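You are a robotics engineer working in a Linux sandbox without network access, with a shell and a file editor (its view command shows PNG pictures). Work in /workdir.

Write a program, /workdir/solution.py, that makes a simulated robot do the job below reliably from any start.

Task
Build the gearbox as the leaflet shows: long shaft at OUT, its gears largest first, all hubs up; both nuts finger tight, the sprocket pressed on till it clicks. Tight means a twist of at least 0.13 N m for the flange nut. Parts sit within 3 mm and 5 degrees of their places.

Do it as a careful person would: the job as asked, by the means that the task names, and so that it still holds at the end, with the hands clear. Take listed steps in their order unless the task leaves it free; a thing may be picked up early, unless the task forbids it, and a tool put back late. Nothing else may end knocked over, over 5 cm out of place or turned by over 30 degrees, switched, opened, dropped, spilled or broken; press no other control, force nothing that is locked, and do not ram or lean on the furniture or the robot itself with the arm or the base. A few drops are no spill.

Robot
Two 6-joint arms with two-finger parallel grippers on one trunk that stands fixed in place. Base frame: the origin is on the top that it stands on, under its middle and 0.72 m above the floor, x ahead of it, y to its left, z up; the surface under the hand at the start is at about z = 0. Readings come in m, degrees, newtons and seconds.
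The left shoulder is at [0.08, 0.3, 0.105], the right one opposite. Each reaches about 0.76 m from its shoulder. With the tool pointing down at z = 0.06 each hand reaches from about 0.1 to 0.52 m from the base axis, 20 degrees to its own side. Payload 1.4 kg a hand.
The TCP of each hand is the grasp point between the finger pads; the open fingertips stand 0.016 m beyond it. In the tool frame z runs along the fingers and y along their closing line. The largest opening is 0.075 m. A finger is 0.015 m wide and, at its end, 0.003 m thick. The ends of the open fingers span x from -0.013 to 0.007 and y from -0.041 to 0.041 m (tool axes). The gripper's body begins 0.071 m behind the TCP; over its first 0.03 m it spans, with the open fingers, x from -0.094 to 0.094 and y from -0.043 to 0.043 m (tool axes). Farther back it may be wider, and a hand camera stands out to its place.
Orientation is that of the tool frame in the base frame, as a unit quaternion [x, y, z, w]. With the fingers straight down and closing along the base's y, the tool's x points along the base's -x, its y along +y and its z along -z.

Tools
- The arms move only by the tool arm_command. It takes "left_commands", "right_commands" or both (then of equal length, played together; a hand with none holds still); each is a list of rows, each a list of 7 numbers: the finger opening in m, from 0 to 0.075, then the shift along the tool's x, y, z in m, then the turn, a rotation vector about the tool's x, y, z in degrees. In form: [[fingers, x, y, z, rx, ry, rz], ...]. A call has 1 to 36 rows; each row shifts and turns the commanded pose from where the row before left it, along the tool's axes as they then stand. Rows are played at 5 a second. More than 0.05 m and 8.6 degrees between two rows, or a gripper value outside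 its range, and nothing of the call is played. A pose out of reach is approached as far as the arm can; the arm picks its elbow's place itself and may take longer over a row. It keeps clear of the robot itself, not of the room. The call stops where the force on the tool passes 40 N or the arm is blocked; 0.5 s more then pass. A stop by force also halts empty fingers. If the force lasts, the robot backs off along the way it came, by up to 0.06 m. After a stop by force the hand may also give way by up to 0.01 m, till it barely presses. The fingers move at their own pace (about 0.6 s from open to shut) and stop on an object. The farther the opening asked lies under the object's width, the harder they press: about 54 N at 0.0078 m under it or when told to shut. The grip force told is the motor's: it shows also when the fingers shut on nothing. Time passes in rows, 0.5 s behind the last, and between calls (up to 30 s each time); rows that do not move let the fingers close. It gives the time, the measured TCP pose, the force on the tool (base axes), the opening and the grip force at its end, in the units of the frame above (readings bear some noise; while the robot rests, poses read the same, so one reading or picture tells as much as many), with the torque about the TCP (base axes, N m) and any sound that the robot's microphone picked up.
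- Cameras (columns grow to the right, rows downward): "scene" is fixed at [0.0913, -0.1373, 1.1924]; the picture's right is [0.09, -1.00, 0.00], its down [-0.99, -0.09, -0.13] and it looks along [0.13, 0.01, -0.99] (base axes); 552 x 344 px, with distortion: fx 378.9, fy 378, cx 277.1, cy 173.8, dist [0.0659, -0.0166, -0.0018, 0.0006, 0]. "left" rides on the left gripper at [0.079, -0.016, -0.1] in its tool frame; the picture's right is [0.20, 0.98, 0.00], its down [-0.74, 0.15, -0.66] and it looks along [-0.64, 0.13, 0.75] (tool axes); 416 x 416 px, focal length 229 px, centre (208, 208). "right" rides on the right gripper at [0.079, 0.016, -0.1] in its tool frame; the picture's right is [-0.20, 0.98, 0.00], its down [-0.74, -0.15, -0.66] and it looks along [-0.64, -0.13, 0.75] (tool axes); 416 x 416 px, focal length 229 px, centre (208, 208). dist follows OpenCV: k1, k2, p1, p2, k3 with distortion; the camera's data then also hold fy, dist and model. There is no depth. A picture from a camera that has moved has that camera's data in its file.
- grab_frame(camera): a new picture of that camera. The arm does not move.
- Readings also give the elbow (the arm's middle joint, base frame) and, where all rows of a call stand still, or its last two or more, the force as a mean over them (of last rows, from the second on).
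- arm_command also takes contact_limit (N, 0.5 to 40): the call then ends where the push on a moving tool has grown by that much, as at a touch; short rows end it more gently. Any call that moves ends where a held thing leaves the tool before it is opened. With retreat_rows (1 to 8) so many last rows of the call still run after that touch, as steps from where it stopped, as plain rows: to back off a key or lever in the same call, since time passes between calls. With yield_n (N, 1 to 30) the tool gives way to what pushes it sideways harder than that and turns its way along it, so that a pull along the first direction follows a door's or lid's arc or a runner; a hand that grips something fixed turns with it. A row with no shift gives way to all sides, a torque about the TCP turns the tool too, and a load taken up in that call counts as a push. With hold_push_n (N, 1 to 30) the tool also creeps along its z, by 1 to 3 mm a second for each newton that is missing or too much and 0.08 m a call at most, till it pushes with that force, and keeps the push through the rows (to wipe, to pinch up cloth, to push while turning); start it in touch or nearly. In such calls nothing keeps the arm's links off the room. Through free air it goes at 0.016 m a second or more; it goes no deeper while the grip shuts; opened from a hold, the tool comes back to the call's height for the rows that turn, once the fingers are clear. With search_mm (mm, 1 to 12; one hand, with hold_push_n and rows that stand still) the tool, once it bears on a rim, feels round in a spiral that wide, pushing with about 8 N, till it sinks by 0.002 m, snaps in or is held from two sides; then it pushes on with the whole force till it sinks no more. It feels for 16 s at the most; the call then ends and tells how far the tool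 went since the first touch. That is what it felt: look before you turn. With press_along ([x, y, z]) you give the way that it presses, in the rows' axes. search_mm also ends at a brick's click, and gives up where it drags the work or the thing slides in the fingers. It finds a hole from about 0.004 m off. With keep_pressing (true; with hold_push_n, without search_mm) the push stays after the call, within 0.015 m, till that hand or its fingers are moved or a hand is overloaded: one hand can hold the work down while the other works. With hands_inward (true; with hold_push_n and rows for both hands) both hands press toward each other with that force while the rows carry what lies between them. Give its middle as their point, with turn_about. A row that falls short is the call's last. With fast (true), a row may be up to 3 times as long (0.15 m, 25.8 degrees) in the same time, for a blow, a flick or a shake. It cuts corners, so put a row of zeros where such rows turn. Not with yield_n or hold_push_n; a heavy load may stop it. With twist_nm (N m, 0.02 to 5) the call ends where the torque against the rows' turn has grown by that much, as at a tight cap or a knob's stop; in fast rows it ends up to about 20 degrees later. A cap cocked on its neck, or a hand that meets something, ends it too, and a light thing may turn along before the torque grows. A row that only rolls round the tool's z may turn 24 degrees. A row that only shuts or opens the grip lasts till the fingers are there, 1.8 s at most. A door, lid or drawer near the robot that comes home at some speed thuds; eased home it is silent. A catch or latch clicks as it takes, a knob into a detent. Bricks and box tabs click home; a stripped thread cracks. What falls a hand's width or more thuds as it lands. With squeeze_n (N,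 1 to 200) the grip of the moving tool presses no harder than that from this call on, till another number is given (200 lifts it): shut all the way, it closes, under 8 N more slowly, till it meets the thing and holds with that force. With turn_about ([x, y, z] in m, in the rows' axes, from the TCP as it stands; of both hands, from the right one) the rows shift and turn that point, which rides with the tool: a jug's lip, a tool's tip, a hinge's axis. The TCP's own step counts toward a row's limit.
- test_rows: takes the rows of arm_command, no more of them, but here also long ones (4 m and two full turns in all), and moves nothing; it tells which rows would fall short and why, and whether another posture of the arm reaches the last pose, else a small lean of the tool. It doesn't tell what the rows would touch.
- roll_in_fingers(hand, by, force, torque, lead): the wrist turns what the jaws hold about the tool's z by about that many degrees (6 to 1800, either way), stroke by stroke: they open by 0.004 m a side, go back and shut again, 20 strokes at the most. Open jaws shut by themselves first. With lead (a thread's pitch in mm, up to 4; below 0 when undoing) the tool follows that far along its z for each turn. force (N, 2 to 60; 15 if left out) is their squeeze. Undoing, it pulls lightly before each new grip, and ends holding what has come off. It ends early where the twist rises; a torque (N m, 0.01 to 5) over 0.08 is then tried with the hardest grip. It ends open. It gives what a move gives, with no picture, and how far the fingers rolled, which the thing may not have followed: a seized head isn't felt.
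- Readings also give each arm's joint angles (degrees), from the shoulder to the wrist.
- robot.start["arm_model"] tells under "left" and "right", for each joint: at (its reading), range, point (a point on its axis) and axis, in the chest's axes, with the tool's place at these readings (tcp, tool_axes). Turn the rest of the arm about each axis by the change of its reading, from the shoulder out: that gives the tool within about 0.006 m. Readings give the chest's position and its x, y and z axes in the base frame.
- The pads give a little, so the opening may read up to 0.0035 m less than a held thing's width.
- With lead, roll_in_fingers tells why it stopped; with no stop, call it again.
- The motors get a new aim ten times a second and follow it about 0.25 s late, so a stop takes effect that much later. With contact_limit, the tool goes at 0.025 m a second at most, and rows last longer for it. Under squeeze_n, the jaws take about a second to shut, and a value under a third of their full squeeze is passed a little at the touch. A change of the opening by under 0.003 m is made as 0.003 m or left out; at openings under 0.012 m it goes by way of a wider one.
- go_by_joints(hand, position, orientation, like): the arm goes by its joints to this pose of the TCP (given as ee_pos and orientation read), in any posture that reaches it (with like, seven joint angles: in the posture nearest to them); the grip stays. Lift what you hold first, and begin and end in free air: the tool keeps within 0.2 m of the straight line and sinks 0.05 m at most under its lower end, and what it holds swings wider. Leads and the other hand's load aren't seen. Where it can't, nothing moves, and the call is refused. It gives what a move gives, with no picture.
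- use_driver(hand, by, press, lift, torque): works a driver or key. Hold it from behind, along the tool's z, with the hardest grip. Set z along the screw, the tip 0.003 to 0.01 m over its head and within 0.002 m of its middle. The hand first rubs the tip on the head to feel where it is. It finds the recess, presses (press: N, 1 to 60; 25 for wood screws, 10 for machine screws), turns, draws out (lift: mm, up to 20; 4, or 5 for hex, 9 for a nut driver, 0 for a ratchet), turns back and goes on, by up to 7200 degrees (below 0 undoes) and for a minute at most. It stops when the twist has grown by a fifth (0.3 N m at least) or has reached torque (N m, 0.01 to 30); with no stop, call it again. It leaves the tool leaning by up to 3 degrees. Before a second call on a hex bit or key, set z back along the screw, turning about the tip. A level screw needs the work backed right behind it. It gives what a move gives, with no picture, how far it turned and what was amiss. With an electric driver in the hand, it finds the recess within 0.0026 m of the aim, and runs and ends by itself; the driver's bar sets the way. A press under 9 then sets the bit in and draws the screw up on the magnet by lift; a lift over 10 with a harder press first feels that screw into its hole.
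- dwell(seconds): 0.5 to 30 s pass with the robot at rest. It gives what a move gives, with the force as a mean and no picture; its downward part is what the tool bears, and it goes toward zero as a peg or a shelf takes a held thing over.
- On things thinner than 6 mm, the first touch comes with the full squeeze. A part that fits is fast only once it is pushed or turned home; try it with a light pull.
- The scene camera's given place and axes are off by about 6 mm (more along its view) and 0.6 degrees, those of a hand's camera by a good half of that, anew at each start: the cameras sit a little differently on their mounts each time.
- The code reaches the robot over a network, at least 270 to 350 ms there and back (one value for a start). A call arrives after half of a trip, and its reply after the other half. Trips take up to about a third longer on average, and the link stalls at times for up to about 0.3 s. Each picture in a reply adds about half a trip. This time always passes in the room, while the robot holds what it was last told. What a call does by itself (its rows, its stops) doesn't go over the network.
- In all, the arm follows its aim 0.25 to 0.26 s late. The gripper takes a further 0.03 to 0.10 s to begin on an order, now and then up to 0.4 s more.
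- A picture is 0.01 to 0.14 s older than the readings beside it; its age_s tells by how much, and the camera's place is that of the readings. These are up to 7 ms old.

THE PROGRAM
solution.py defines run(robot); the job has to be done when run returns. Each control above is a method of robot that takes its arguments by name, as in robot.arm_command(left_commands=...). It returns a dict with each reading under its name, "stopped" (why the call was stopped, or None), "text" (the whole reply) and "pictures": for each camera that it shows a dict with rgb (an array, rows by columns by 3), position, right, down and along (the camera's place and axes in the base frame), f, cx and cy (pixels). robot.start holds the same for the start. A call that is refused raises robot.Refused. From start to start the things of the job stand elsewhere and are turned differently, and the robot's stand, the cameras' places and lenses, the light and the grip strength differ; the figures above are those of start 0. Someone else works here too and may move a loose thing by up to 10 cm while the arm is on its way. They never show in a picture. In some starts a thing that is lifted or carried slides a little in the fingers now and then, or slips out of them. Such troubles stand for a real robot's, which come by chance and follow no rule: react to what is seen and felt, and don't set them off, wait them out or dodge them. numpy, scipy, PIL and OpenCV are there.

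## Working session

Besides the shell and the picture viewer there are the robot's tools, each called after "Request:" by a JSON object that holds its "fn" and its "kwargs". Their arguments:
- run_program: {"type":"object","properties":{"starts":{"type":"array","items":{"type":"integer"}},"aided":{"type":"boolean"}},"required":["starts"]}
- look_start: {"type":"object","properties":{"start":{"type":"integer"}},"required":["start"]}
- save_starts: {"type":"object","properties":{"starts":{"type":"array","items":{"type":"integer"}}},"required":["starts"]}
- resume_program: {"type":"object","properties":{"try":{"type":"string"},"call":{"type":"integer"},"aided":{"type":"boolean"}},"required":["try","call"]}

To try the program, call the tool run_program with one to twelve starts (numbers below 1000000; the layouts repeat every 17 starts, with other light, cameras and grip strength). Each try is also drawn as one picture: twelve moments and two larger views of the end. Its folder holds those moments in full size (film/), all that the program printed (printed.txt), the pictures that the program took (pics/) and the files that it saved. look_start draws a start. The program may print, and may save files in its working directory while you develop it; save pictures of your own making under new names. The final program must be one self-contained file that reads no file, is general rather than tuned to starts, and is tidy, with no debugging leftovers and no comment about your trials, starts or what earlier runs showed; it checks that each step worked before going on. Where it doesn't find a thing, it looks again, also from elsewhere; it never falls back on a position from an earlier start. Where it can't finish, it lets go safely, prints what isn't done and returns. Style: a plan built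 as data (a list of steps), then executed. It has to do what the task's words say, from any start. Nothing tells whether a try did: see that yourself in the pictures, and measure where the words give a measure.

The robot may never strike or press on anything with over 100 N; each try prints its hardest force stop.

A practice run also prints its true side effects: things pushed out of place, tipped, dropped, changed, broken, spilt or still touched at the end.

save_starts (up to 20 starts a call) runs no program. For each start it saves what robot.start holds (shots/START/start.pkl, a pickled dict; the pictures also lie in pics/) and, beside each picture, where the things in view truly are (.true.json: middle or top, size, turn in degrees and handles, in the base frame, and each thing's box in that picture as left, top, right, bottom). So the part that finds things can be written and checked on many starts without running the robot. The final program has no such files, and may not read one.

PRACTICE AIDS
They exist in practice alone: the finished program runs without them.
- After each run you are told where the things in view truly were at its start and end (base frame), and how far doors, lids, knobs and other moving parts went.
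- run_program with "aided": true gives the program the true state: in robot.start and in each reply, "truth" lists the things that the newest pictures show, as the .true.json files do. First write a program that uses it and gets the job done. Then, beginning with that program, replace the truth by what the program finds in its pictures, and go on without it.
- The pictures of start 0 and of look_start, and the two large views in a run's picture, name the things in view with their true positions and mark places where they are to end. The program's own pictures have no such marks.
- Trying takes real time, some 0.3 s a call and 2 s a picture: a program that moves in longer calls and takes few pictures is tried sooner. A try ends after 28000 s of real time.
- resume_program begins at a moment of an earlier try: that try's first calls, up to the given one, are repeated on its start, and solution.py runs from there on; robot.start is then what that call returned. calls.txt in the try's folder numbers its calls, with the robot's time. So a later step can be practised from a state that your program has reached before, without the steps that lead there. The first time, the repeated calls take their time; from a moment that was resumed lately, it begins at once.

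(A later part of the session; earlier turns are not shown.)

```bash
cd /workdir; python3 -c "
import json,pickle,numpy as np,collections
d=collections.defaultdict(set)
for i in range(17):
    t=json.load(open(f'shots/{i}/pics/000_scene.true.json'))['things']
    for x in t: d[x['name']].add((tuple(x['size']),tuple(x['foot_top_z']),x['tilt']))
for k,v in d.items(): print(k,v)
"
python3 -c "
import cv2,numpy as np
ims=[cv2.imread(f'/workdir/shots/{i}/pics/000_{c}.png') for i,c in [(1,'right'),(2,'left'),(7,'right'),(13,'right'),(16,'right'),(3,'left'),(8,'left'),(9,'left'),(11,'left'),(12,'left'),(15,'left'),(14,'left')]]
cv2.imwrite('/workdir/v/b.png',np.vstack([np.hstack(ims[r*4:r*4+4]) for r in range(3)]))
"
```

```text
ball bearing {((0.035, 0.035, 0.011), (0.0, 0.011), 0)}
short input shaft {((0.024, 0.024, 0.106), (0.006, 0.112), 0)}
long output shaft {((0.024, 0.024, 0.128), (0.006, 0.134), 0)}
small red-hubbed gear {((0.04, 0.039, 0.019), (0.0, 0.019), 0)}
large red-hubbed gear {((0.07, 0.069, 0.019), (0.0, 0.019), 0)}
small yellow-hubbed gear {((0.044, 0.044, 0.019), (0.0, 0.019), 0)}
large yellow-hubbed gear {((0.064, 0.064, 0.019), (0.0, 0.019), 0)}
large blue-hubbed gear {((0.062, 0.062, 0.019), (0.0, 0.019), 0)}
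small blue-hubbed gear {((0.047, 0.047, 0.019), (0.0, 0.019), 0)}
large green-hubbed gear {((0.067, 0.067, 0.019), (0.0, 0.019), 0)}
bearing bridge {((0.208, 0.038, 0.012), (0.0, 0.012), 0)}
flange nut {((0.021, 0.021, 0.012), (0.0, 0.012), 0)}
drive sprocket {((0.052, 0.052, 0.015), (0.0, 0.015), 0)}
leaflet {((0.42, 0.193, 0.265), (0.0, 0.265), 0)}
small green-hubbed gear {((0.042, 0.042, 0.019), (0.0, 0.019), 0)}
```

View /workdir/v/b.png

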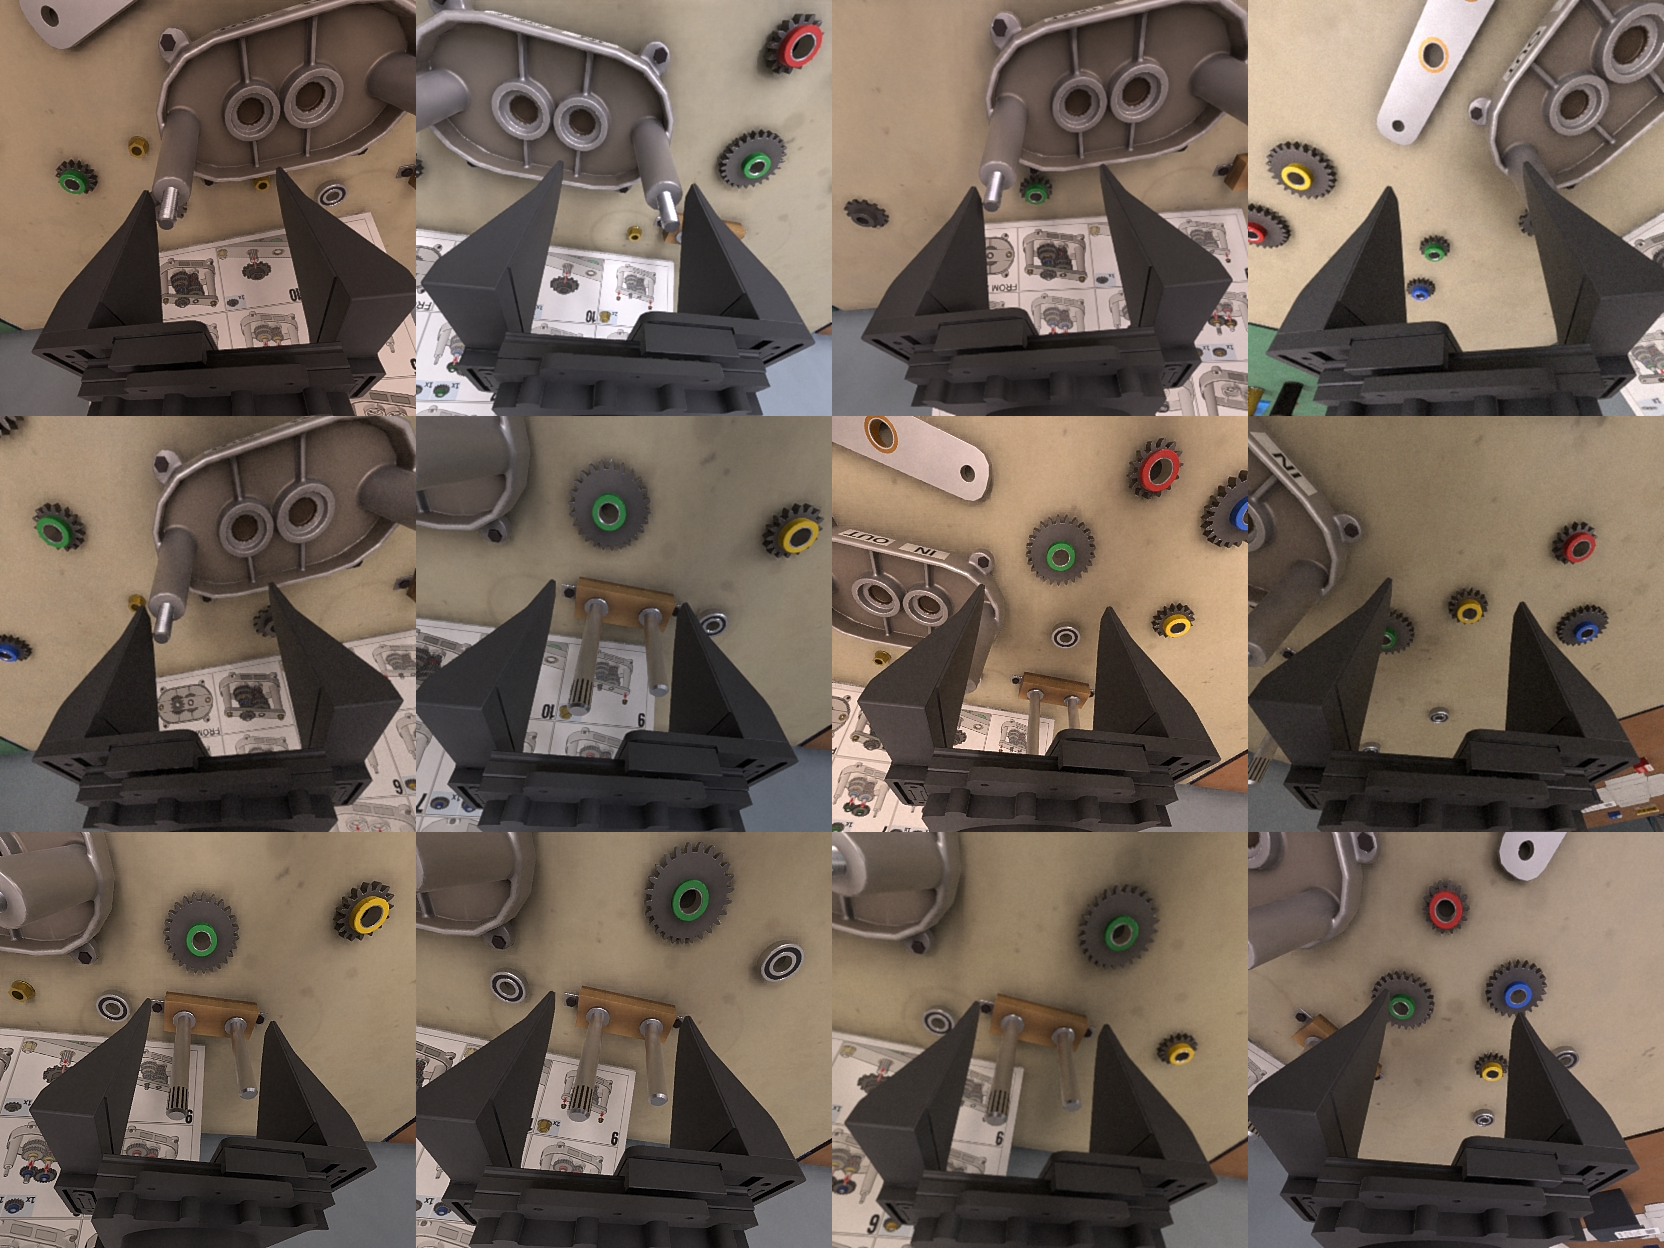

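```bash
mkdir -p /workdir/dev; cd /workdir; cat > dev/base0.py <<'EOF'
import numpy as np, cv2, pickle, time
from scipy.spatial.transform import Rotation as Rot
def Rq(q): return Rot.from_quat(q).as_matrix()
def rv(v): return Rot.from_rotvec(np.radians(v)).as_matrix()
def lg(R): return np.degrees(Rot.from_matrix(R).as_rotvec())
DOWN=np.diag([-1.,1,-1])
def pose(yaw,tilt=0,roll=0):
    return rv([0,0,yaw])@rv([0,-tilt,0])@DOWN@rv([0,0,roll])
class Arm:
    def __init__(s,robot,h):
        s.r=robot;s.h=h;s.last=robot.start;s.w=robot.start[h+'_width']
        s.p=np.array(robot.start[h+'_ee_pos']);s.R=Rq(robot.start[h+'_orientation'])
    def meas(s): return np.array(s.last[s.h+'_ee_pos']),Rq(s.last[s.h+'_orientation'])
    def rows(s,p,R,step=0.03,ang=7,w=None):
        if w is not None: s.w=w
        p=np.array(p,float)
        d=lg(s.R.T@R);n=int(max(1,np.ceil(np.linalg.norm(p-s.p)/step),np.ceil(np.linalg.norm(d)/ang)))
        out=[];dp=(p-s.p)/n
        for i in range(n):
            out.append([s.w,*(s.R.T@dp),*(d/n)]);s.R=s.R@rv(d/n)
        s.p=p
        return [[float(x) for x in r] for r in out]
    def send(s,rows,**k):
        for i in range(0,len(rows),36):
            s.last=s.r.arm_command(**{s.h+'_commands':rows[i:i+36]},**k)
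        p,R=s.meas()
        print('cmd',s.p.round(4),'meas-cmd',((p-s.p)*1e3).round(1),lg(R@s.R.T).round(1),'F',s.last[s.h+'_contact_force'],'q',s.last[s.h+'_joint angles'],s.last['stopped'],'t',s.last['t'],list(s.last.get('pictures',{})))
        return s.last
    def go(s,p,R,step=0.03,w=None,**k): return s.send(s.rows(p,R,step,w=w),**k)
EOF
cat dev/base0.py > solution.py; cat >> solution.py <<'EOF'
def run(robot):
    print([a for a in dir(robot) if not a.startswith('_')])
    L=Arm(robot,'left')
    r=L.go([0.33,0.3,0.22],pose(0))
    print(r['text']); print(r.keys()); print(r.get('truth'))
    for z,x,tilt in ((0.27,0.50,45),(0.19,0.46,45)):
        for y in (0.30,0.20,0.10,0.02):
            L.go([x,y,z],pose(0,tilt))
            r=robot.grab_frame(camera='left')
    print(r['text']); print(r.keys())
    r=robot.test_rows(left_commands=[[0.075,0,0,0.5,0,0,0]])
    print(r)
EOF
```

```text
(no output)
```

Request:
{"fn": "run_program", "kwargs": {"starts": [3], "aided": true}}

```text
start 3: the program ran to its end; ended at 21 s after 18 calls; force stops 0; side effects: none; picture: runs/003_start3/film.png
truly, at the start (base frame, m): ball bearing middle [0.193, 0.467, 0.006], turned -170.0 degrees; short input shaft middle [0.46, 0.338, 0.059], turned -90.0 degrees; ball bearing middle [0.466, 0.414, 0.006], turned 169.0 degrees; long output shaft middle [0.46, 0.282, 0.07], turned -90.0 degrees; small red-hubbed gear middle [0.203, 0.158, 0.01], turned -15.0 degrees; large red-hubbed gear middle [0.025, -0.108, 0.01], turned -39.0 degrees; small yellow-hubbed gear middle [0.357, 0.436, 0.01], turned -135.0 degrees; large yellow-hubbed gear middle [0.203, -0.054, 0.01], turned 179.0 degrees; large blue-hubbed gear middle [0.241, 0.377, 0.01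], turned -30.0 degrees; small blue-hubbed gear middle [0.323, -0.161, 0.01], turned 129.0 degrees; large green-hubbed gear middle [0.371, 0.28, 0.01], turned -44.0 degrees; small green-hubbed gear middle [0.349, -0.058, 0.01], turned -20.0 degrees; bearing bridge middle [0.128, 0.102, 0.006], turned 95.0 degrees; flange nut middle [0.18, -0.206, 0.006], turned -113.0 degrees; flange nut middle [0.246, 0.106, 0.006], turned -172.0 degrees; leaflet middle [0.624, 0.159, 0.133], turned -87.0 degrees
truly, at the end (base frame, m): short input shaft middle [0.46, 0.338, 0.059], turned -90.0 degrees; long output shaft middle [0.46, 0.282, 0.07], turned -90.0 degrees; small red-hubbed gear middle [0.203, 0.158, 0.01], turned -15.0 degrees; large red-hubbed gear middle [0.025, -0.108, 0.01], turned -39.0 degrees; small yellow-hubbed gear middle [0.357, 0.436, 0.01], turned -135.0 degrees; large yellow-hubbed gear middle [0.203, -0.054, 0.01], turned 179.0 degrees; large blue-hubbed gear middle [0.241, 0.377, 0.01], turned -30.0 degrees; small blue-hubbed gear middle [0.323, -0.161, 0.01], turned 129.0 degrees; large green-hubbed gear middle [0.371, 0.28, 0.01], turned -44.0 degrees; small green-hubbed gear middle [0.349, -0.058, 0.01], turned -20.0 degrees; bearing bridge middle [0.128, 0.102, 0.006], turned 95.0 degrees; flange nut middle [0.18, -0.206, 0.006], turned -113.0 degrees; flange nut middle [0.246, 0.106, 0.006], turned -172.0 degrees; drive sprocket middle [0.58, -0.16, 0.008], turned -99.0 degrees; leaflet middle [0.624, 0.159, 0.133], turned -87.0 degrees
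retched; short by 0.264 m and 0.0 degrees; no clear posture reaches the last pose from here)', 'truth': [{'name': 'ball bearing', 'centre': [0.193, 0.467, 0.006], 'size': [0.035, 0.035, 0.011], 'yaw': -170.0, 'tilt': 0, 'foot_top_z': [0.0, 0.011]}, {'name': 'short input shaft', 'centre': [0.46, 0.338, 0.059], 'size': [0.024, 0.024, 0.106], 'yaw': -90.0, 'tilt': 0, 'foot_top_z': [0.006, 0.112]}, {'name': 'ball bearing', 'centre': [0.466, 0.414, 0.006], 'size': [0.035, 0.035, 0.011], 'yaw': 169.0, 'tilt': 0, 'foot_top_z': [0.0, 0.011]}, {'name': 'long output shaft', 'centre': [0.46, 0.282, 0.07], 'size': [0.024, 0.024, 0.128], 'yaw': -90.0, 'tilt': 0, 'foot_top_z': [0.006, 0.134]}, {'name': 'small red-hubbed gear', 'centre': [0.203, 0.158, 0.01], 'size': [0.04, 0.039, 0.019], 'yaw': -15.0, 'tilt': 0, 'foot_top_z': [0.0, 0.019]}, {'name': 'large red-hubbed gear', 'centre': [0.025, -0.108, 0.01], 'size': [0.07, 0.069, 0.019], 'yaw': -39.0, 'tilt': 0, 'foot_top_z': [0.0, 0.019]}, {'name': 'small yellow-hubbed gear', 'centre': [0.357, 0.436, 0.01], 'size': [0.044, 0.044, 0.019], 'yaw': -135.0, 'tilt': 0, 'foot_top_z': [0.0, 0.019]}, {'name': 'large yellow-hubbed gear', 'centre': [0.203, -0.054, 0.01], 'size': [0.064, 0.064, 0.019], 'yaw': 179.0, 'tilt': 0, 'foot_top_z': [0.0, 0.019]}, {'name': 'large blue-hubbed gear', 'centre': [0.241, 0.377, 0.01], 'size': [0.062, 0.062, 0.019], 'yaw': -30.0, 'tilt': 0, 'foot_top_z': [0.0, 0.019]}, {'name': 'small blue-hubbed gear', 'centre': [0.323, -0.161, 0.01], 'size': [0.047, 0.047, 0.019], 'yaw': 129.0, 'tilt': 0, 'foot_top_z': [0.0, 0.019]}, {'name': 'large green-hubbed gear', 'centre': [0.371, 0.28, 0.01], 'size': [0.067, 0.067, 0.019], 'yaw': -44.0, 'tilt': 0, 'foot_top_z': [0.0, 0.019]}, {'name': 'small green-hubbed gear', 'centre':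 [0.349, -0.058, 0.01], 'size': [0.042, 0.042, 0.019], 'yaw': -20.0, 'tilt': 0, 'foot_top_z': [0.0, 0.019]}, {'name': 'bearing bridge', 'centre': [0.128, 0.102, 0.006], 'size': [0.208, 0.038, 0.012], 'yaw': 95.0, 'tilt': 0, 'foot_top_z': [0.0, 0.012]}, {'name': 'flange nut', 'centre': [0.18, -0.206, 0.006], 'size': [0.021, 0.021, 0.012], 'yaw': -113.0, 'tilt': 0, 'foot_top_z': [0.0, 0.012]}, {'name': 'flange nut', 'centre': [0.246, 0.106, 0.006], 'size': [0.021, 0.021, 0.012], 'yaw': -172.0, 'tilt': 0, 'foot_top_z': [0.0, 0.012]}, {'name': 'drive sprocket', 'centre': [0.58, -0.16, 0.008], 'size': [0.052, 0.052, 0.015], 'yaw': -99.0, 'tilt': 0, 'foot_top_z': [0.0, 0.015]}], 'pictures': {}}
```

```bash
cd /workdir/runs/003_start3; ls . pics; cut -c1-420 printed.txt; head -5 calls.txt | cut -c1-300
python3 -c "
import cv2,numpy as np,glob
f=sorted(glob.glob('pics/*left.png'))[-8:]
ims=[cv2.imread(x)[::-1,::-1] for x in f]
cv2.imwrite('/workdir/v/b.png',np.vstack([np.hstack(ims[r*4:r*4+4]) for r in range(2)]))
"
```

```text
.:
calls.txt
film
film.png
pics
printed.txt
solution.py

pics:
000_left.json
000_left.png
000_right.json
000_right.png
000_scene.json
000_scene.png
003_left.json
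003_left.png
006_left.json
006_left.png
008_left.json
008_left.png
010_left.json
010_left.png
013_left.json
013_left.png
015_left.json
015_left.png
017_left.json
017_left.png
020_left.json
020_left.png
['Refused', 'start']
cmd [0.33 0.3  0.22] meas-cmd [ 30.9  -2.5 -56.4] [-0.2  0.8 -0. ] F [1.5, -0.5, -0.8] q [0.3, 17.8, 0.0, 75.2, 87.8, 89.8, 0.3] None t 1.3 []
t: 1.3
left_ee_pos: [0.3609, 0.2975, 0.1636]
left_orientation: [0.0, 1.0, -0.002, -0.007]
left_contact_force: [1.5, -0.5, -0.8]
left_torque: [0.01, -0.01, 0.02]
left_width: 0.075
left_grasp_force: 0.1
left_joint angles: [0.3, 17.8, 0.0, 75.2, 87.8, 89.8, 0.3]
left_elbow: [0.161, 0.299, 0.3559]
left hand out of reach, approached as far as the arm can: row 3 (row 3: joint 4 at its end (1 is at the shoulder); short by 0.01 m and 0.0 degrees)
right_ee_pos: [0.3982, -0.296, 0.125]
right_orientation: [0.0, 1.0, 0.003, -0.004]
right_contact_force: [0.0, -0.7, 0.7]
right_torque: [0.01, 0.0, 0.01]
right_width: 0.075
right_grasp_force: 0.0
right_joint angles: [0.4, 25.3, 0.0, 73.6, 81.6, 89.7, 0.4]
right_elbow: [0.1931, -0.2989, 0.3439]
left joints allow a turn about the tool's z of: [120.0, -120.0]
chest position: [-0.0002, -0.0001, 0.1049]
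chest axes: [[1.0, 0.0, 0.0], [0.0, 1.0, 0.0], [0.0, 0.0, 1.0]]
dict_keys(['stopped', 'text', 't', 'left_ee_pos', 'left_orientation', 'left_contact_force', 'left_torque', 'left_width', 'left_grasp_force', 'left_joint angles', 'left_elbow', 'left hand out of reach, approached as far as the arm can', 'right_ee_pos', 'right_orientation', 'right_contact_force', 'right_torque', 'right_width', 'right_grasp_force', 'right_joint angles', 'right_elbow', "left joints allow a turn about the
[{'name': 'ball bearing', 'centre': [0.193, 0.467, 0.006], 'size': [0.035, 0.035, 0.011], 'yaw': -170.0, 'tilt': 0, 'foot_top_z': [0.0, 0.011]}, {'name': 'short input shaft', 'centre': [0.46, 0.338, 0.059], 'size': [0.024, 0.024, 0.106], 'yaw': -90.0, 'tilt': 0, 'foot_top_z': [0.006, 0.112]}, {'name': 'ball bearing', 'centre': [0.466, 0.414, 0.006], 'size': [0.035, 0.035, 0.011], 'yaw': 169.0, 'tilt': 0, 'foot_top_z'
cmd [0.5  0.3  0.27] meas-cmd [ 29.8  -2.3 -55.6] [-0.1  0.7 -0.1] F [3.1, 0.3, 2.0] q [0.3, 14.9, 0.0, 75.8, 45.0, 90.0, 0.2] None t 3.8 []
cmd [0.5  0.2  0.27] meas-cmd [ 31.4  -0.8 -52.5] [-0.1 -0.  -0.1] F [-3.9, 0.9, -3.2] q [14.6, 18.2, 0.0, 71.0, 46.8, 100.1, 10.4] None t 5.9 []
cmd [0.5  0.1  0.27] meas-cmd [ 32.3  -0.5 -51.6] [-0.1  0.1 -0.1] F [-3.4, 2.9, -2.9] q [27.4, 29.2, 0.0, 54.3, 54.8, 108.8, 20.1] None t 8.2 []
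cmd [0.5  0.02 0.27] meas-cmd [ 30.7   5.2 -50.7] [-0.3 -0.  -0.2] F [-1.7, 1.7, -0.9] q [35.5, 50.0, 0.0, 17.3, 73.4, 114.0, 26.7] None t 10.1 []
cmd [0.46 0.3  0.19] meas-cmd [ 31.2   4.1 -54.2] [0.1 0.6 0.1] F [3.0, -0.1, 1.0] q [-0.6, 5.2, 0.0, 105.3, 25.0, 89.7, -0.4] None t 13.4 []
cmd [0.46 0.2  0.19] meas-cmd [ 28.9   6.  -54.7] [-0.1 -0.  -0.1] F [-1.5, 0.5, -0.3] q [15.3, 7.2, 0.0, 103.3, 25.5, 100.6, 10.8] None t 15.6 []
cmd [0.46 0.1  0.19] meas-cmd [ 29.9   5.7 -53.2] [-0.1  0.1 -0.1] F [-2.4, 1.4, -2.0] q [29.4, 16.3, 0.0, 91.3, 31.3, 110.1, 21.7] None t 17.7 []
cmd [0.46 0.02 0.19] meas-cmd [ 30.7   6.  -51.8] [-0.2  0.1 -0.2] F [-4.6, 4.2, -1.7] q [38.4, 27.5, 0.0, 74.9, 39.5, 115.8, 29.2] None t 19.7 []
taken
dict_keys(['stopped', 'text', 'taken', 'truth', 'pictures'])
{'stopped': None, 'text': 'left hand would fall short: row 1 (row 1: the arm is stretched; short by 0.264 m and 0.0 degrees; no clear posture reaches the last pose from here)', 'left hand would fall short': 'row 1 (row 1: the arm is stretched; short by 0.264 m and 0.0 degrees; no clear posture reaches the last pose from here)', 'truth': [{'name': 'ball bearing', 'centre': [0.193, 0.467, 0.006], 'size': [0.035, 0.035,
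1 1.3 s arm_command
2 3.8 s arm_command
3 4.1 s grab_frame
4 5.9 s arm_command
5 6.2 s grab_frame
```

View /workdir/v/b.png

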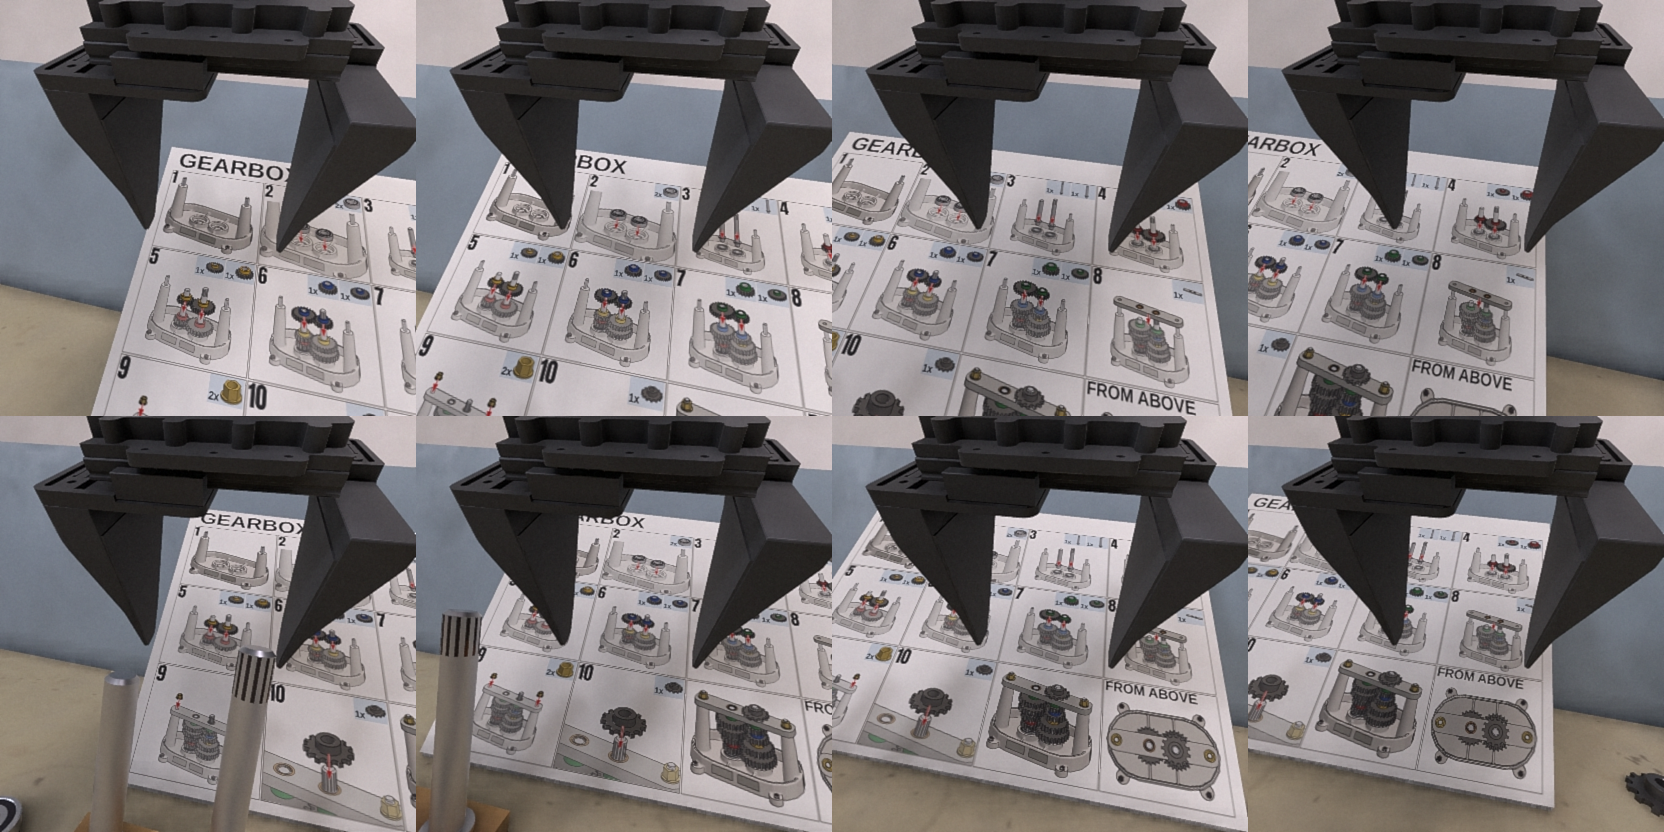

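```bash
cd /workdir/runs/003_start3; python3 -c "
import cv2,numpy as np,glob
g=lambda n:cv2.imread(f'pics/{n}_left.png')[::-1,::-1]
c=[g('008')[170:400,60:290],g('017')[190:410,0:230],g('020')[180:410,60:290],g('006')[160:390,130:360],g('013')[170:400,120:350],g('003')[160:390,130:360]]
ims=[cv2.resize(x,(560,560),interpolation=cv2.INTER_CUBIC) for x in c]
cv2.imwrite('/workdir/v/b.png',np.vstack([np.hstack(ims[r*3:r*3+3]) for r in range(2)]))
"
```

```text
(no output)
```

View /workdir/v/b.png

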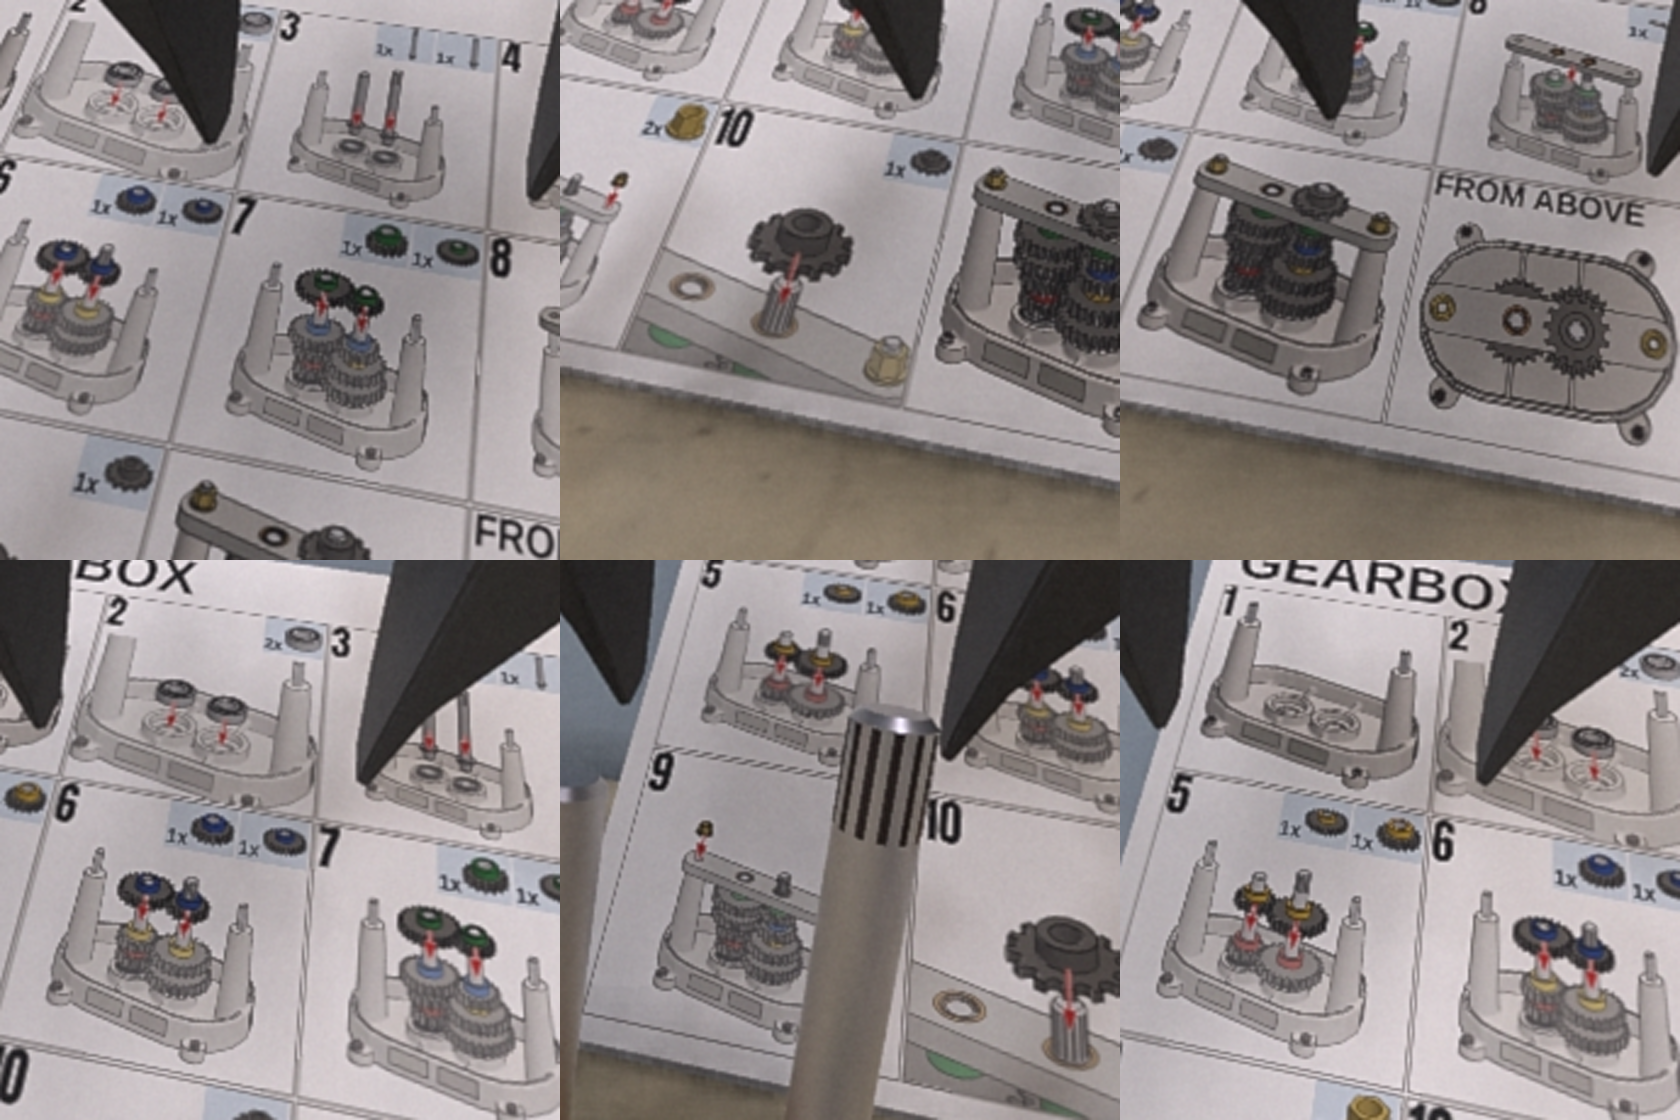

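View /workdir/runs/003_start3/film.png

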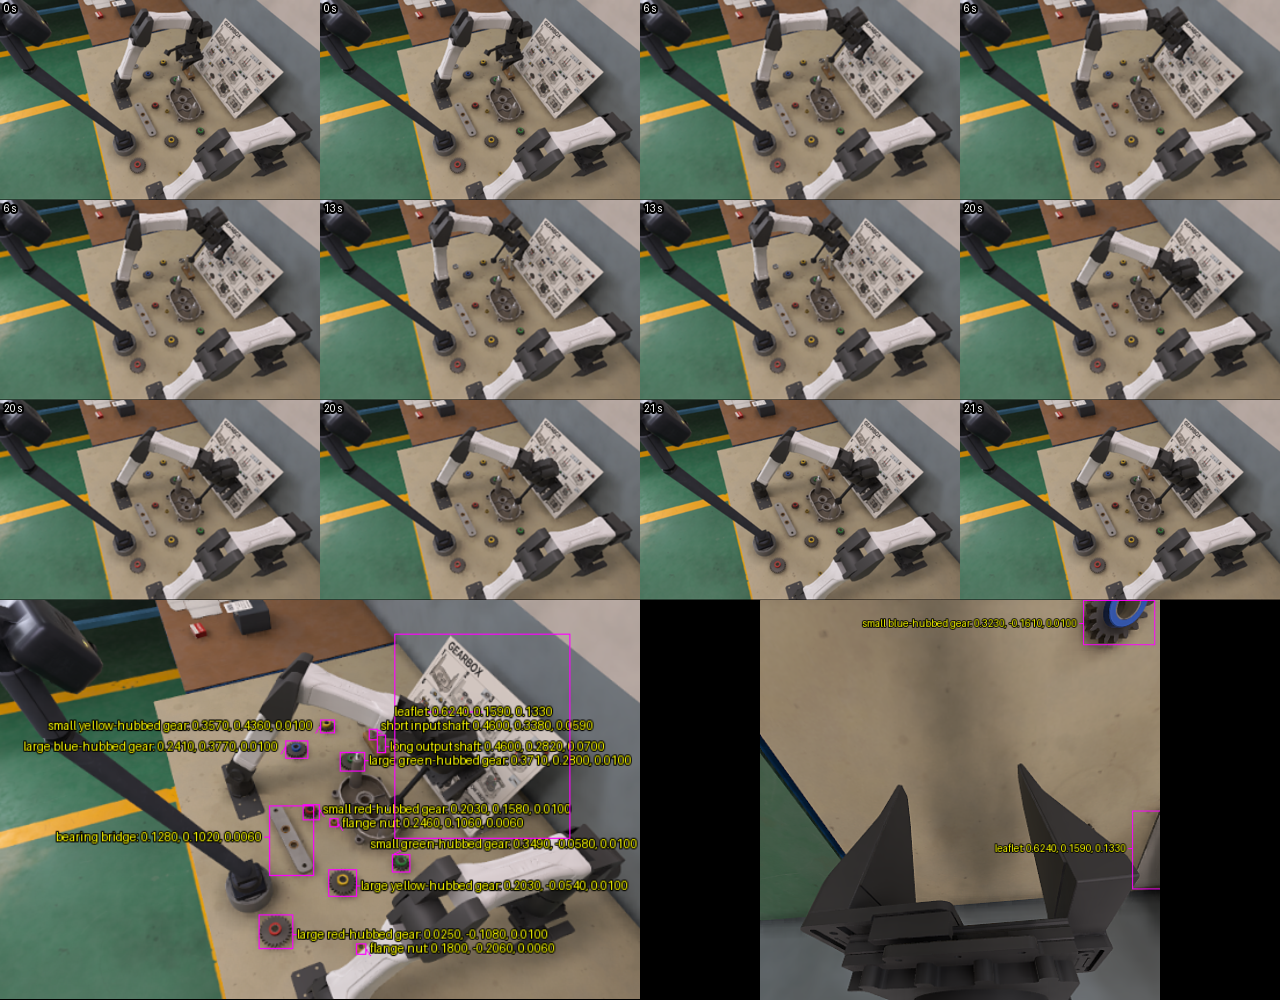

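```bash
cd /workdir/runs/003_start3; ls film; cat pics/003_left.json; python3 -c "
import cv2,glob
for f in sorted(glob.glob('film/*'))[-3:]: print(f,cv2.imread(f).shape)"; pip list 2>/dev/null | head -60; which gcc g++ cc clang
```

```text
00_0s.png
01_0s.png
02_6s.png
03_6s.png
04_6s.png
05_13s.png
06_13s.png
07_20s.png
08_20s.png
09_20s.png
10_21s.png
11_21s.png
{"position": [0.4044, 0.2824, 0.2311], "right": [-0.1432, 0.9792, -0.1441], "down": [0.0675, 0.1549, 0.9856], "along": [0.9874, 0.1314, -0.0884], "f": 229.1, "cx": 208.0, "cy": 208.0, "age_s": 0.112}film/09_20s.png (400, 640, 3)
film/10_21s.png (400, 640, 3)
film/11_21s.png (400, 640, 3)which: no gcc in (/usr/local/sbin:/usr/local/bin:/usr/sbin:/usr/bin:/sbin:/bin)
which: no g++ in (/usr/local/sbin:/usr/local/bin:/usr/sbin:/usr/bin:/sbin:/bin)
which: no cc in (/usr/local/sbin:/usr/local/bin:/usr/sbin:/usr/bin:/sbin:/bin)
which: no clang in (/usr/local/sbin:/usr/local/bin:/usr/sbin:/usr/bin:/sbin:/bin)
```

```bash
cd /workdir; cat > dev/kin0.py <<'EOF'
import pickle,numpy as np
from scipy.spatial.transform import Rotation as Rot
np.set_printoptions(precision=4,suppress=True,linewidth=160)
def fk(m,q):
    T=np.eye(4);out=[]
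    for a,p,at,x in zip(m['axis'],m['point'],m['at'],q):
        a=np.array(a);p=np.array(p)
        out.append((T[:3,:3]@p+T[:3,3],T[:3,:3]@a))
        if not a.any(): continue
        R=Rot.from_rotvec(a/np.linalg.norm(a)*np.radians(x-at)).as_matrix()
        E=np.eye(4);E[:3,:3]=R;E[:3,3]=p-R@p;T=T@E
    return T[:3,:3]@m['tcp']+T[:3,3],T[:3,:3]@np.array(m['tool_axes']).T,out
for i in (0,4,9,13):
  s=pickle.load(open(f'shots/{i}/start.pkl','rb'))
  for h in ('left','right'):
    m=s['arm_model'][h]
    p,R,o=fk(m,[0,0,0,90,90,90,0])
    print(i,h,p,R.ravel().round(3));print(np.array([np.r_[a,b] for a,b in o])[[0,1,3,4,5,6]].round(4)) if i==0 else None
EOF
python3 dev/kin0.py
cat dev/base0.py > solution.py; cat >> solution.py <<'EOF'
def run(robot):
    L=Arm(robot,'right')
    def raw(rows,**k):
        p0,R0=L.meas()
        r=L.last=robot.arm_command(right_commands=rows,**k)
        p,R=L.meas()
        print(np.round(np.sum(rows,0)[1:4]*1e3,1),np.sum(rows,0)[4:],len(rows),k,'-> d',(R0.T@(p-p0)*1e3).round(1),lg(R0.T@R).round(2),'p',p,'F',r['right_contact_force'],r['right_width'],r['stopped'],r['t'])
    z=[0.075,0,0,0,0,0,0]
    def row(x=0,y=0,zz=0,a=0,b=0,c=0,w=0.075): return [w,x/1e3,y/1e3,zz/1e3,a,b,c]
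    raw([z]);raw([z]);raw([z]*3)
    raw([row(30)]*2);raw([z]);raw([z]*5)
    for ax in range(3):
        for sg in (1,-1):
            for i in range(6):
                v=[0,0,0];v[ax]=sg*1.0;raw([row(*v)])
    for sg in (1,-1):
        for i in range(3): raw([row(0,sg*5)])
    for sg in (1,-1):
        for i in range(3): raw([row(c=sg*1)])
    for sg in (1,-1):
        for i in range(3): raw([row(b=sg*1)])
    for w in (0.05,0.035,0.025,0.015,0.0):
        raw([row(w=w)]*3);robot.grab_frame(camera='right')
EOF
```

```text
0 left [0.281  0.3001 0.0838] [-1. -0.  0. -0.  1.  0. -0.  0. -1.]
[[ 0.06    0.3    -0.0409  0.      0.     -1.    ]
 [ 0.08    0.2999  0.     -0.      1.      0.    ]
 [ 0.08    0.3     0.264  -0.      1.     -0.    ]
 [ 0.325   0.3     0.324  -0.      1.     -0.    ]
 [ 0.3645  0.3     0.2501  1.      0.      0.0003]
 [ 0.325   0.3     0.2148 -0.0002 -0.      1.    ]]
0 right [ 0.281  -0.3     0.0837] [-1.  0.  0.  0.  1. -0.  0. -0. -1.]
[[ 0.06   -0.3    -0.0409  0.      0.      1.    ]
 [ 0.08   -0.3     0.      0.0001  1.      0.    ]
 [ 0.08   -0.3     0.2641  0.0001  1.      0.    ]
 [ 0.325  -0.3     0.324   0.0001  1.      0.    ]
 [ 0.3645 -0.3     0.2501 -1.      0.0001  0.0001]
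 [ 0.325  -0.3     0.2147  0.     -0.0001 -1.    ]]
4 left [0.2811 0.3001 0.0838] [-1. -0. -0. -0.  1.  0.  0.  0. -1.]
4 right [ 0.281  -0.3     0.0838] [-1.  0.  0.  0.  1.  0. -0. -0. -1.]
9 left [0.2809 0.3    0.0837] [-1. -0.  0. -0.  1.  0. -0.  0. -1.]
9 right [ 0.281  -0.3     0.0837] [-1.  0. -0. -0.  1.  0.  0.  0. -1.]
13 left [0.281  0.2999 0.0837] [-1.  0. -0. -0.  1. -0.  0. -0. -1.]
13 right [ 0.281  -0.3     0.0838] [-1.  0.  0.  0.  1. -0. -0. -0. -1.]
```

Request:
{"fn": "run_program", "kwargs": {"starts": [5]}}

```text
start 5: the program ran to its end; ended at 76 s after 70 calls; force stops 0; side effects: none; picture: runs/004_start5/film.png
truly, at the start (base frame, m): ball bearing middle [0.616, 0.422, 0.006], turned -32.0 degrees; short input shaft middle [0.51, 0.388, 0.059], turned -90.0 degrees; ball bearing middle [0.587, 0.546, 0.006], turned 58.0 degrees; long output shaft middle [0.51, 0.332, 0.07], turned -90.0 degrees; small red-hubbed gear middle [0.264, 0.363, 0.01], turned 123.0 degrees; large red-hubbed gear middle [0.203, -0.234, 0.01], turned -174.0 degrees; small yellow-hubbed gear middle [0.373, 0.446, 0.01], turned -33.0 degrees; large yellow-hubbed gear middle [0.148, -0.082, 0.01], turned 45.0 degrees; large blue-hubbed gear middle [0.242, 0.511, 0.01], turned 158.0 degrees; small blue-hubbed gear middle [0.41, -0.151, 0.01], turned -7.0 degrees; large green-hubbed gear middle [0.254, 0.23, 0.01], turned 64.0 degrees; small green-hubbed gear middle [0.505, -0.063, 0.01], turned -162.0 degrees; bearing bridge middle [0.337, 0.017, 0.006], turned 172.0 degrees; flange nut middle [0.2, 0.151, 0.006], turned -99.0 degrees; flange nut middle [0.426, -0.066, 0.006], turned -51.0 degrees; drive sprocket middle [0.465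, -0.235, 0.008], turned -92.0 degrees
truly, at the end (base frame, m): ball bearing middle [0.616, 0.422, 0.006], turned -32.0 degrees; short input shaft middle [0.51, 0.388, 0.059], turned -90.0 degrees; ball bearing middle [0.587, 0.546, 0.006], turned 58.0 degrees; long output shaft middle [0.51, 0.332, 0.07], turned -90.0 degrees; small red-hubbed gear middle [0.264, 0.363, 0.01], turned 123.0 degrees; large red-hubbed gear middle [0.203, -0.234, 0.01], turned -174.0 degrees; small yellow-hubbed gear middle [0.373, 0.446, 0.01], turned -33.0 degrees; large yellow-hubbed gear middle [0.148, -0.082, 0.01], turned 45.0 degrees; large blue-hubbed gear middle [0.242, 0.511, 0.01], turned 158.0 degrees; small blue-hubbed gear middle [0.41, -0.151, 0.01], turned -7.0 degrees; large green-hubbed gear middle [0.254, 0.23, 0.01], turned 64.0 degrees; small green-hubbed gear middle [0.505, -0.063, 0.01], turned -162.0 degrees; bearing bridge middle [0.337, 0.017, 0.006], turned 172.0 degrees; flange nut middle [0.2, 0.151, 0.006], turned -99.0 degrees; flange nut middle [0.426, -0.066, 0.006], turned -51.0 degrees; drive sprocket middle [0.465, -0.235, 0.008], turned -92.0 degrees
 None 50.1
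[ 0. -5.  0.] [0. 0. 0.] 1 {} -> d [-0.3 -5.  -0. ] [-0.   -0.    0.11] p [ 0.3371 -0.2907  0.1245] F [-0.1, 0.0, -1.3] 0.075 None 51.1
[ 0. -5.  0.] [0. 0. 0.] 1 {} -> d [-0.1 -5.1 -0.1] [0. 0. 0.] p [ 0.3372 -0.2958  0.1246] F [0.3, 0.4, -1.0] 0.075 None 52.2
[0. 0. 0.] [0. 0. 1.] 1 {} -> d [-0.2 -0.4 -0. ] [-0.01 -0.12  0.69] p [ 0.3374 -0.2962  0.1246] F [-0.4, -0.3, -0.7] 0.075 None 53.2
[0. 0. 0.] [0. 0. 1.] 1 {} -> d [-0.  -0.2 -0. ] [-0.    0.11  0.57] p [ 0.3374 -0.2964  0.1246] F [-0.1, -0.3, 0.3] 0.075 None 54.3
[0. 0. 0.] [0. 0. 1.] 1 {} -> d [0.  0.5 0. ] [ 0.1  -0.12  1.15] p [ 0.3374 -0.2959  0.1246] F [0.4, 0.1, -0.5] 0.075 None 55.4
[0. 0. 0.] [ 0.  0. -1.] 1 {} -> d [-0.1 -0.2  0.3] [ 0.01  0.12 -0.57] p [ 0.3375 -0.2961  0.1243] F [1.3, 0.3, -1.0] 0.075 None 56.4
[0. 0. 0.] [ 0.  0. -1.] 1 {} -> d [ 0.3 -0.8  0.5] [-0.11  0.   -0.69] p [ 0.3372 -0.2969  0.1238] F [-0.7, -0.3, 0.3] 0.075 None 57.5
[0. 0. 0.] [ 0.  0. -1.] 1 {} -> d [ 0.3 -0.4 -0.1] [ 0.01  0.   -0.92] p [ 0.3369 -0.2973  0.1239] F [0.6, 0.4, 0.9] 0.075 None 58.5
[0. 0. 0.] [0. 1. 0.] 1 {} -> d [ 0.5  0.3 -0.3] [ 0.12  0.92 -0.23] p [ 0.3364 -0.297   0.1242] F [-0.2, 1.0, -1.4] 0.075 None 59.6
[0. 0. 0.] [0. 1. 0.] 1 {} -> d [-0.   0.1  0.3] [-0.12  0.69  0.11] p [ 0.3364 -0.2969  0.1239] F [-2.1, -0.4, -1.1] 0.075 None 60.6
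[0. 0. 0.] [0. 1. 0.] 1 {} -> d [ 0.6 -0.7 -1. ] [-0.    1.26  0.12] p [ 0.3358 -0.2976  0.1249] F [-4.0, 0.2, -2.4] 0.075 None 61.8
[0. 0. 0.] [ 0. -1.  0.] 1 {} -> d [-1.3  0.7  1.2] [-0.11 -0.34 -0.12] p [ 0.337  -0.2969  0.1236] F [2.6, 0.7, 1.0] 0.075 None 62.9
[0. 0. 0.] [ 0. -1.  0.] 1 {} -> d [0.3 0.2 0. ] [-0.01 -1.15  0.11] p [ 0.3367 -0.2967  0.1236] F [1.9, 0.2, 1.5] 0.075 None 63.9
[0. 0. 0.] [ 0. -1.  0.] 1 {} -> d [ 0.3 -0.7  0.2] [ 0.23 -0.69  0.  ] p [ 0.3364 -0.2974  0.1234] F [4.5, -0.1, 0.3] 0.075 None 65.0
[0. 0. 0.] [0. 0. 0.] 3 {} -> d [-0.2  1.  -0.3] [-0.11 -0.34 -0.12] p [ 0.3366 -0.2964  0.1237] F [1.5, -0.7, 0.7] 0.0501 None 66.6
[0. 0. 0.] [0. 0. 0.] 3 {} -> d [ 0.1 -0.1  0. ] [0. 0. 0.] p [ 0.3365 -0.2965  0.1237] F [0.6, -0.1, 0.3] 0.035 None 68.6
[0. 0. 0.] [0. 0. 0.] 3 {} -> d [-0.  -0.1 -0. ] [-0.   -0.    0.11] p [ 0.3365 -0.2966  0.1237] F [-0.7, -0.1, 0.7] 0.025 None 70.8
[0. 0. 0.] [0. 0. 0.] 3 {} -> d [0. 0. 0.] [0. 0. 0.] p [ 0.3365 -0.2966  0.1237] F [0.3, 0.1, 0.2] 0.015 None 72.8
[0. 0. 0.] [0. 0. 0.] 3 {} -> d [ 0.   0.  -0.1] [0. 0. 0.] p [ 0.3365 -0.2966  0.1238] F [0.6, 1.1, -1.1] 0.0 None 75.0
```

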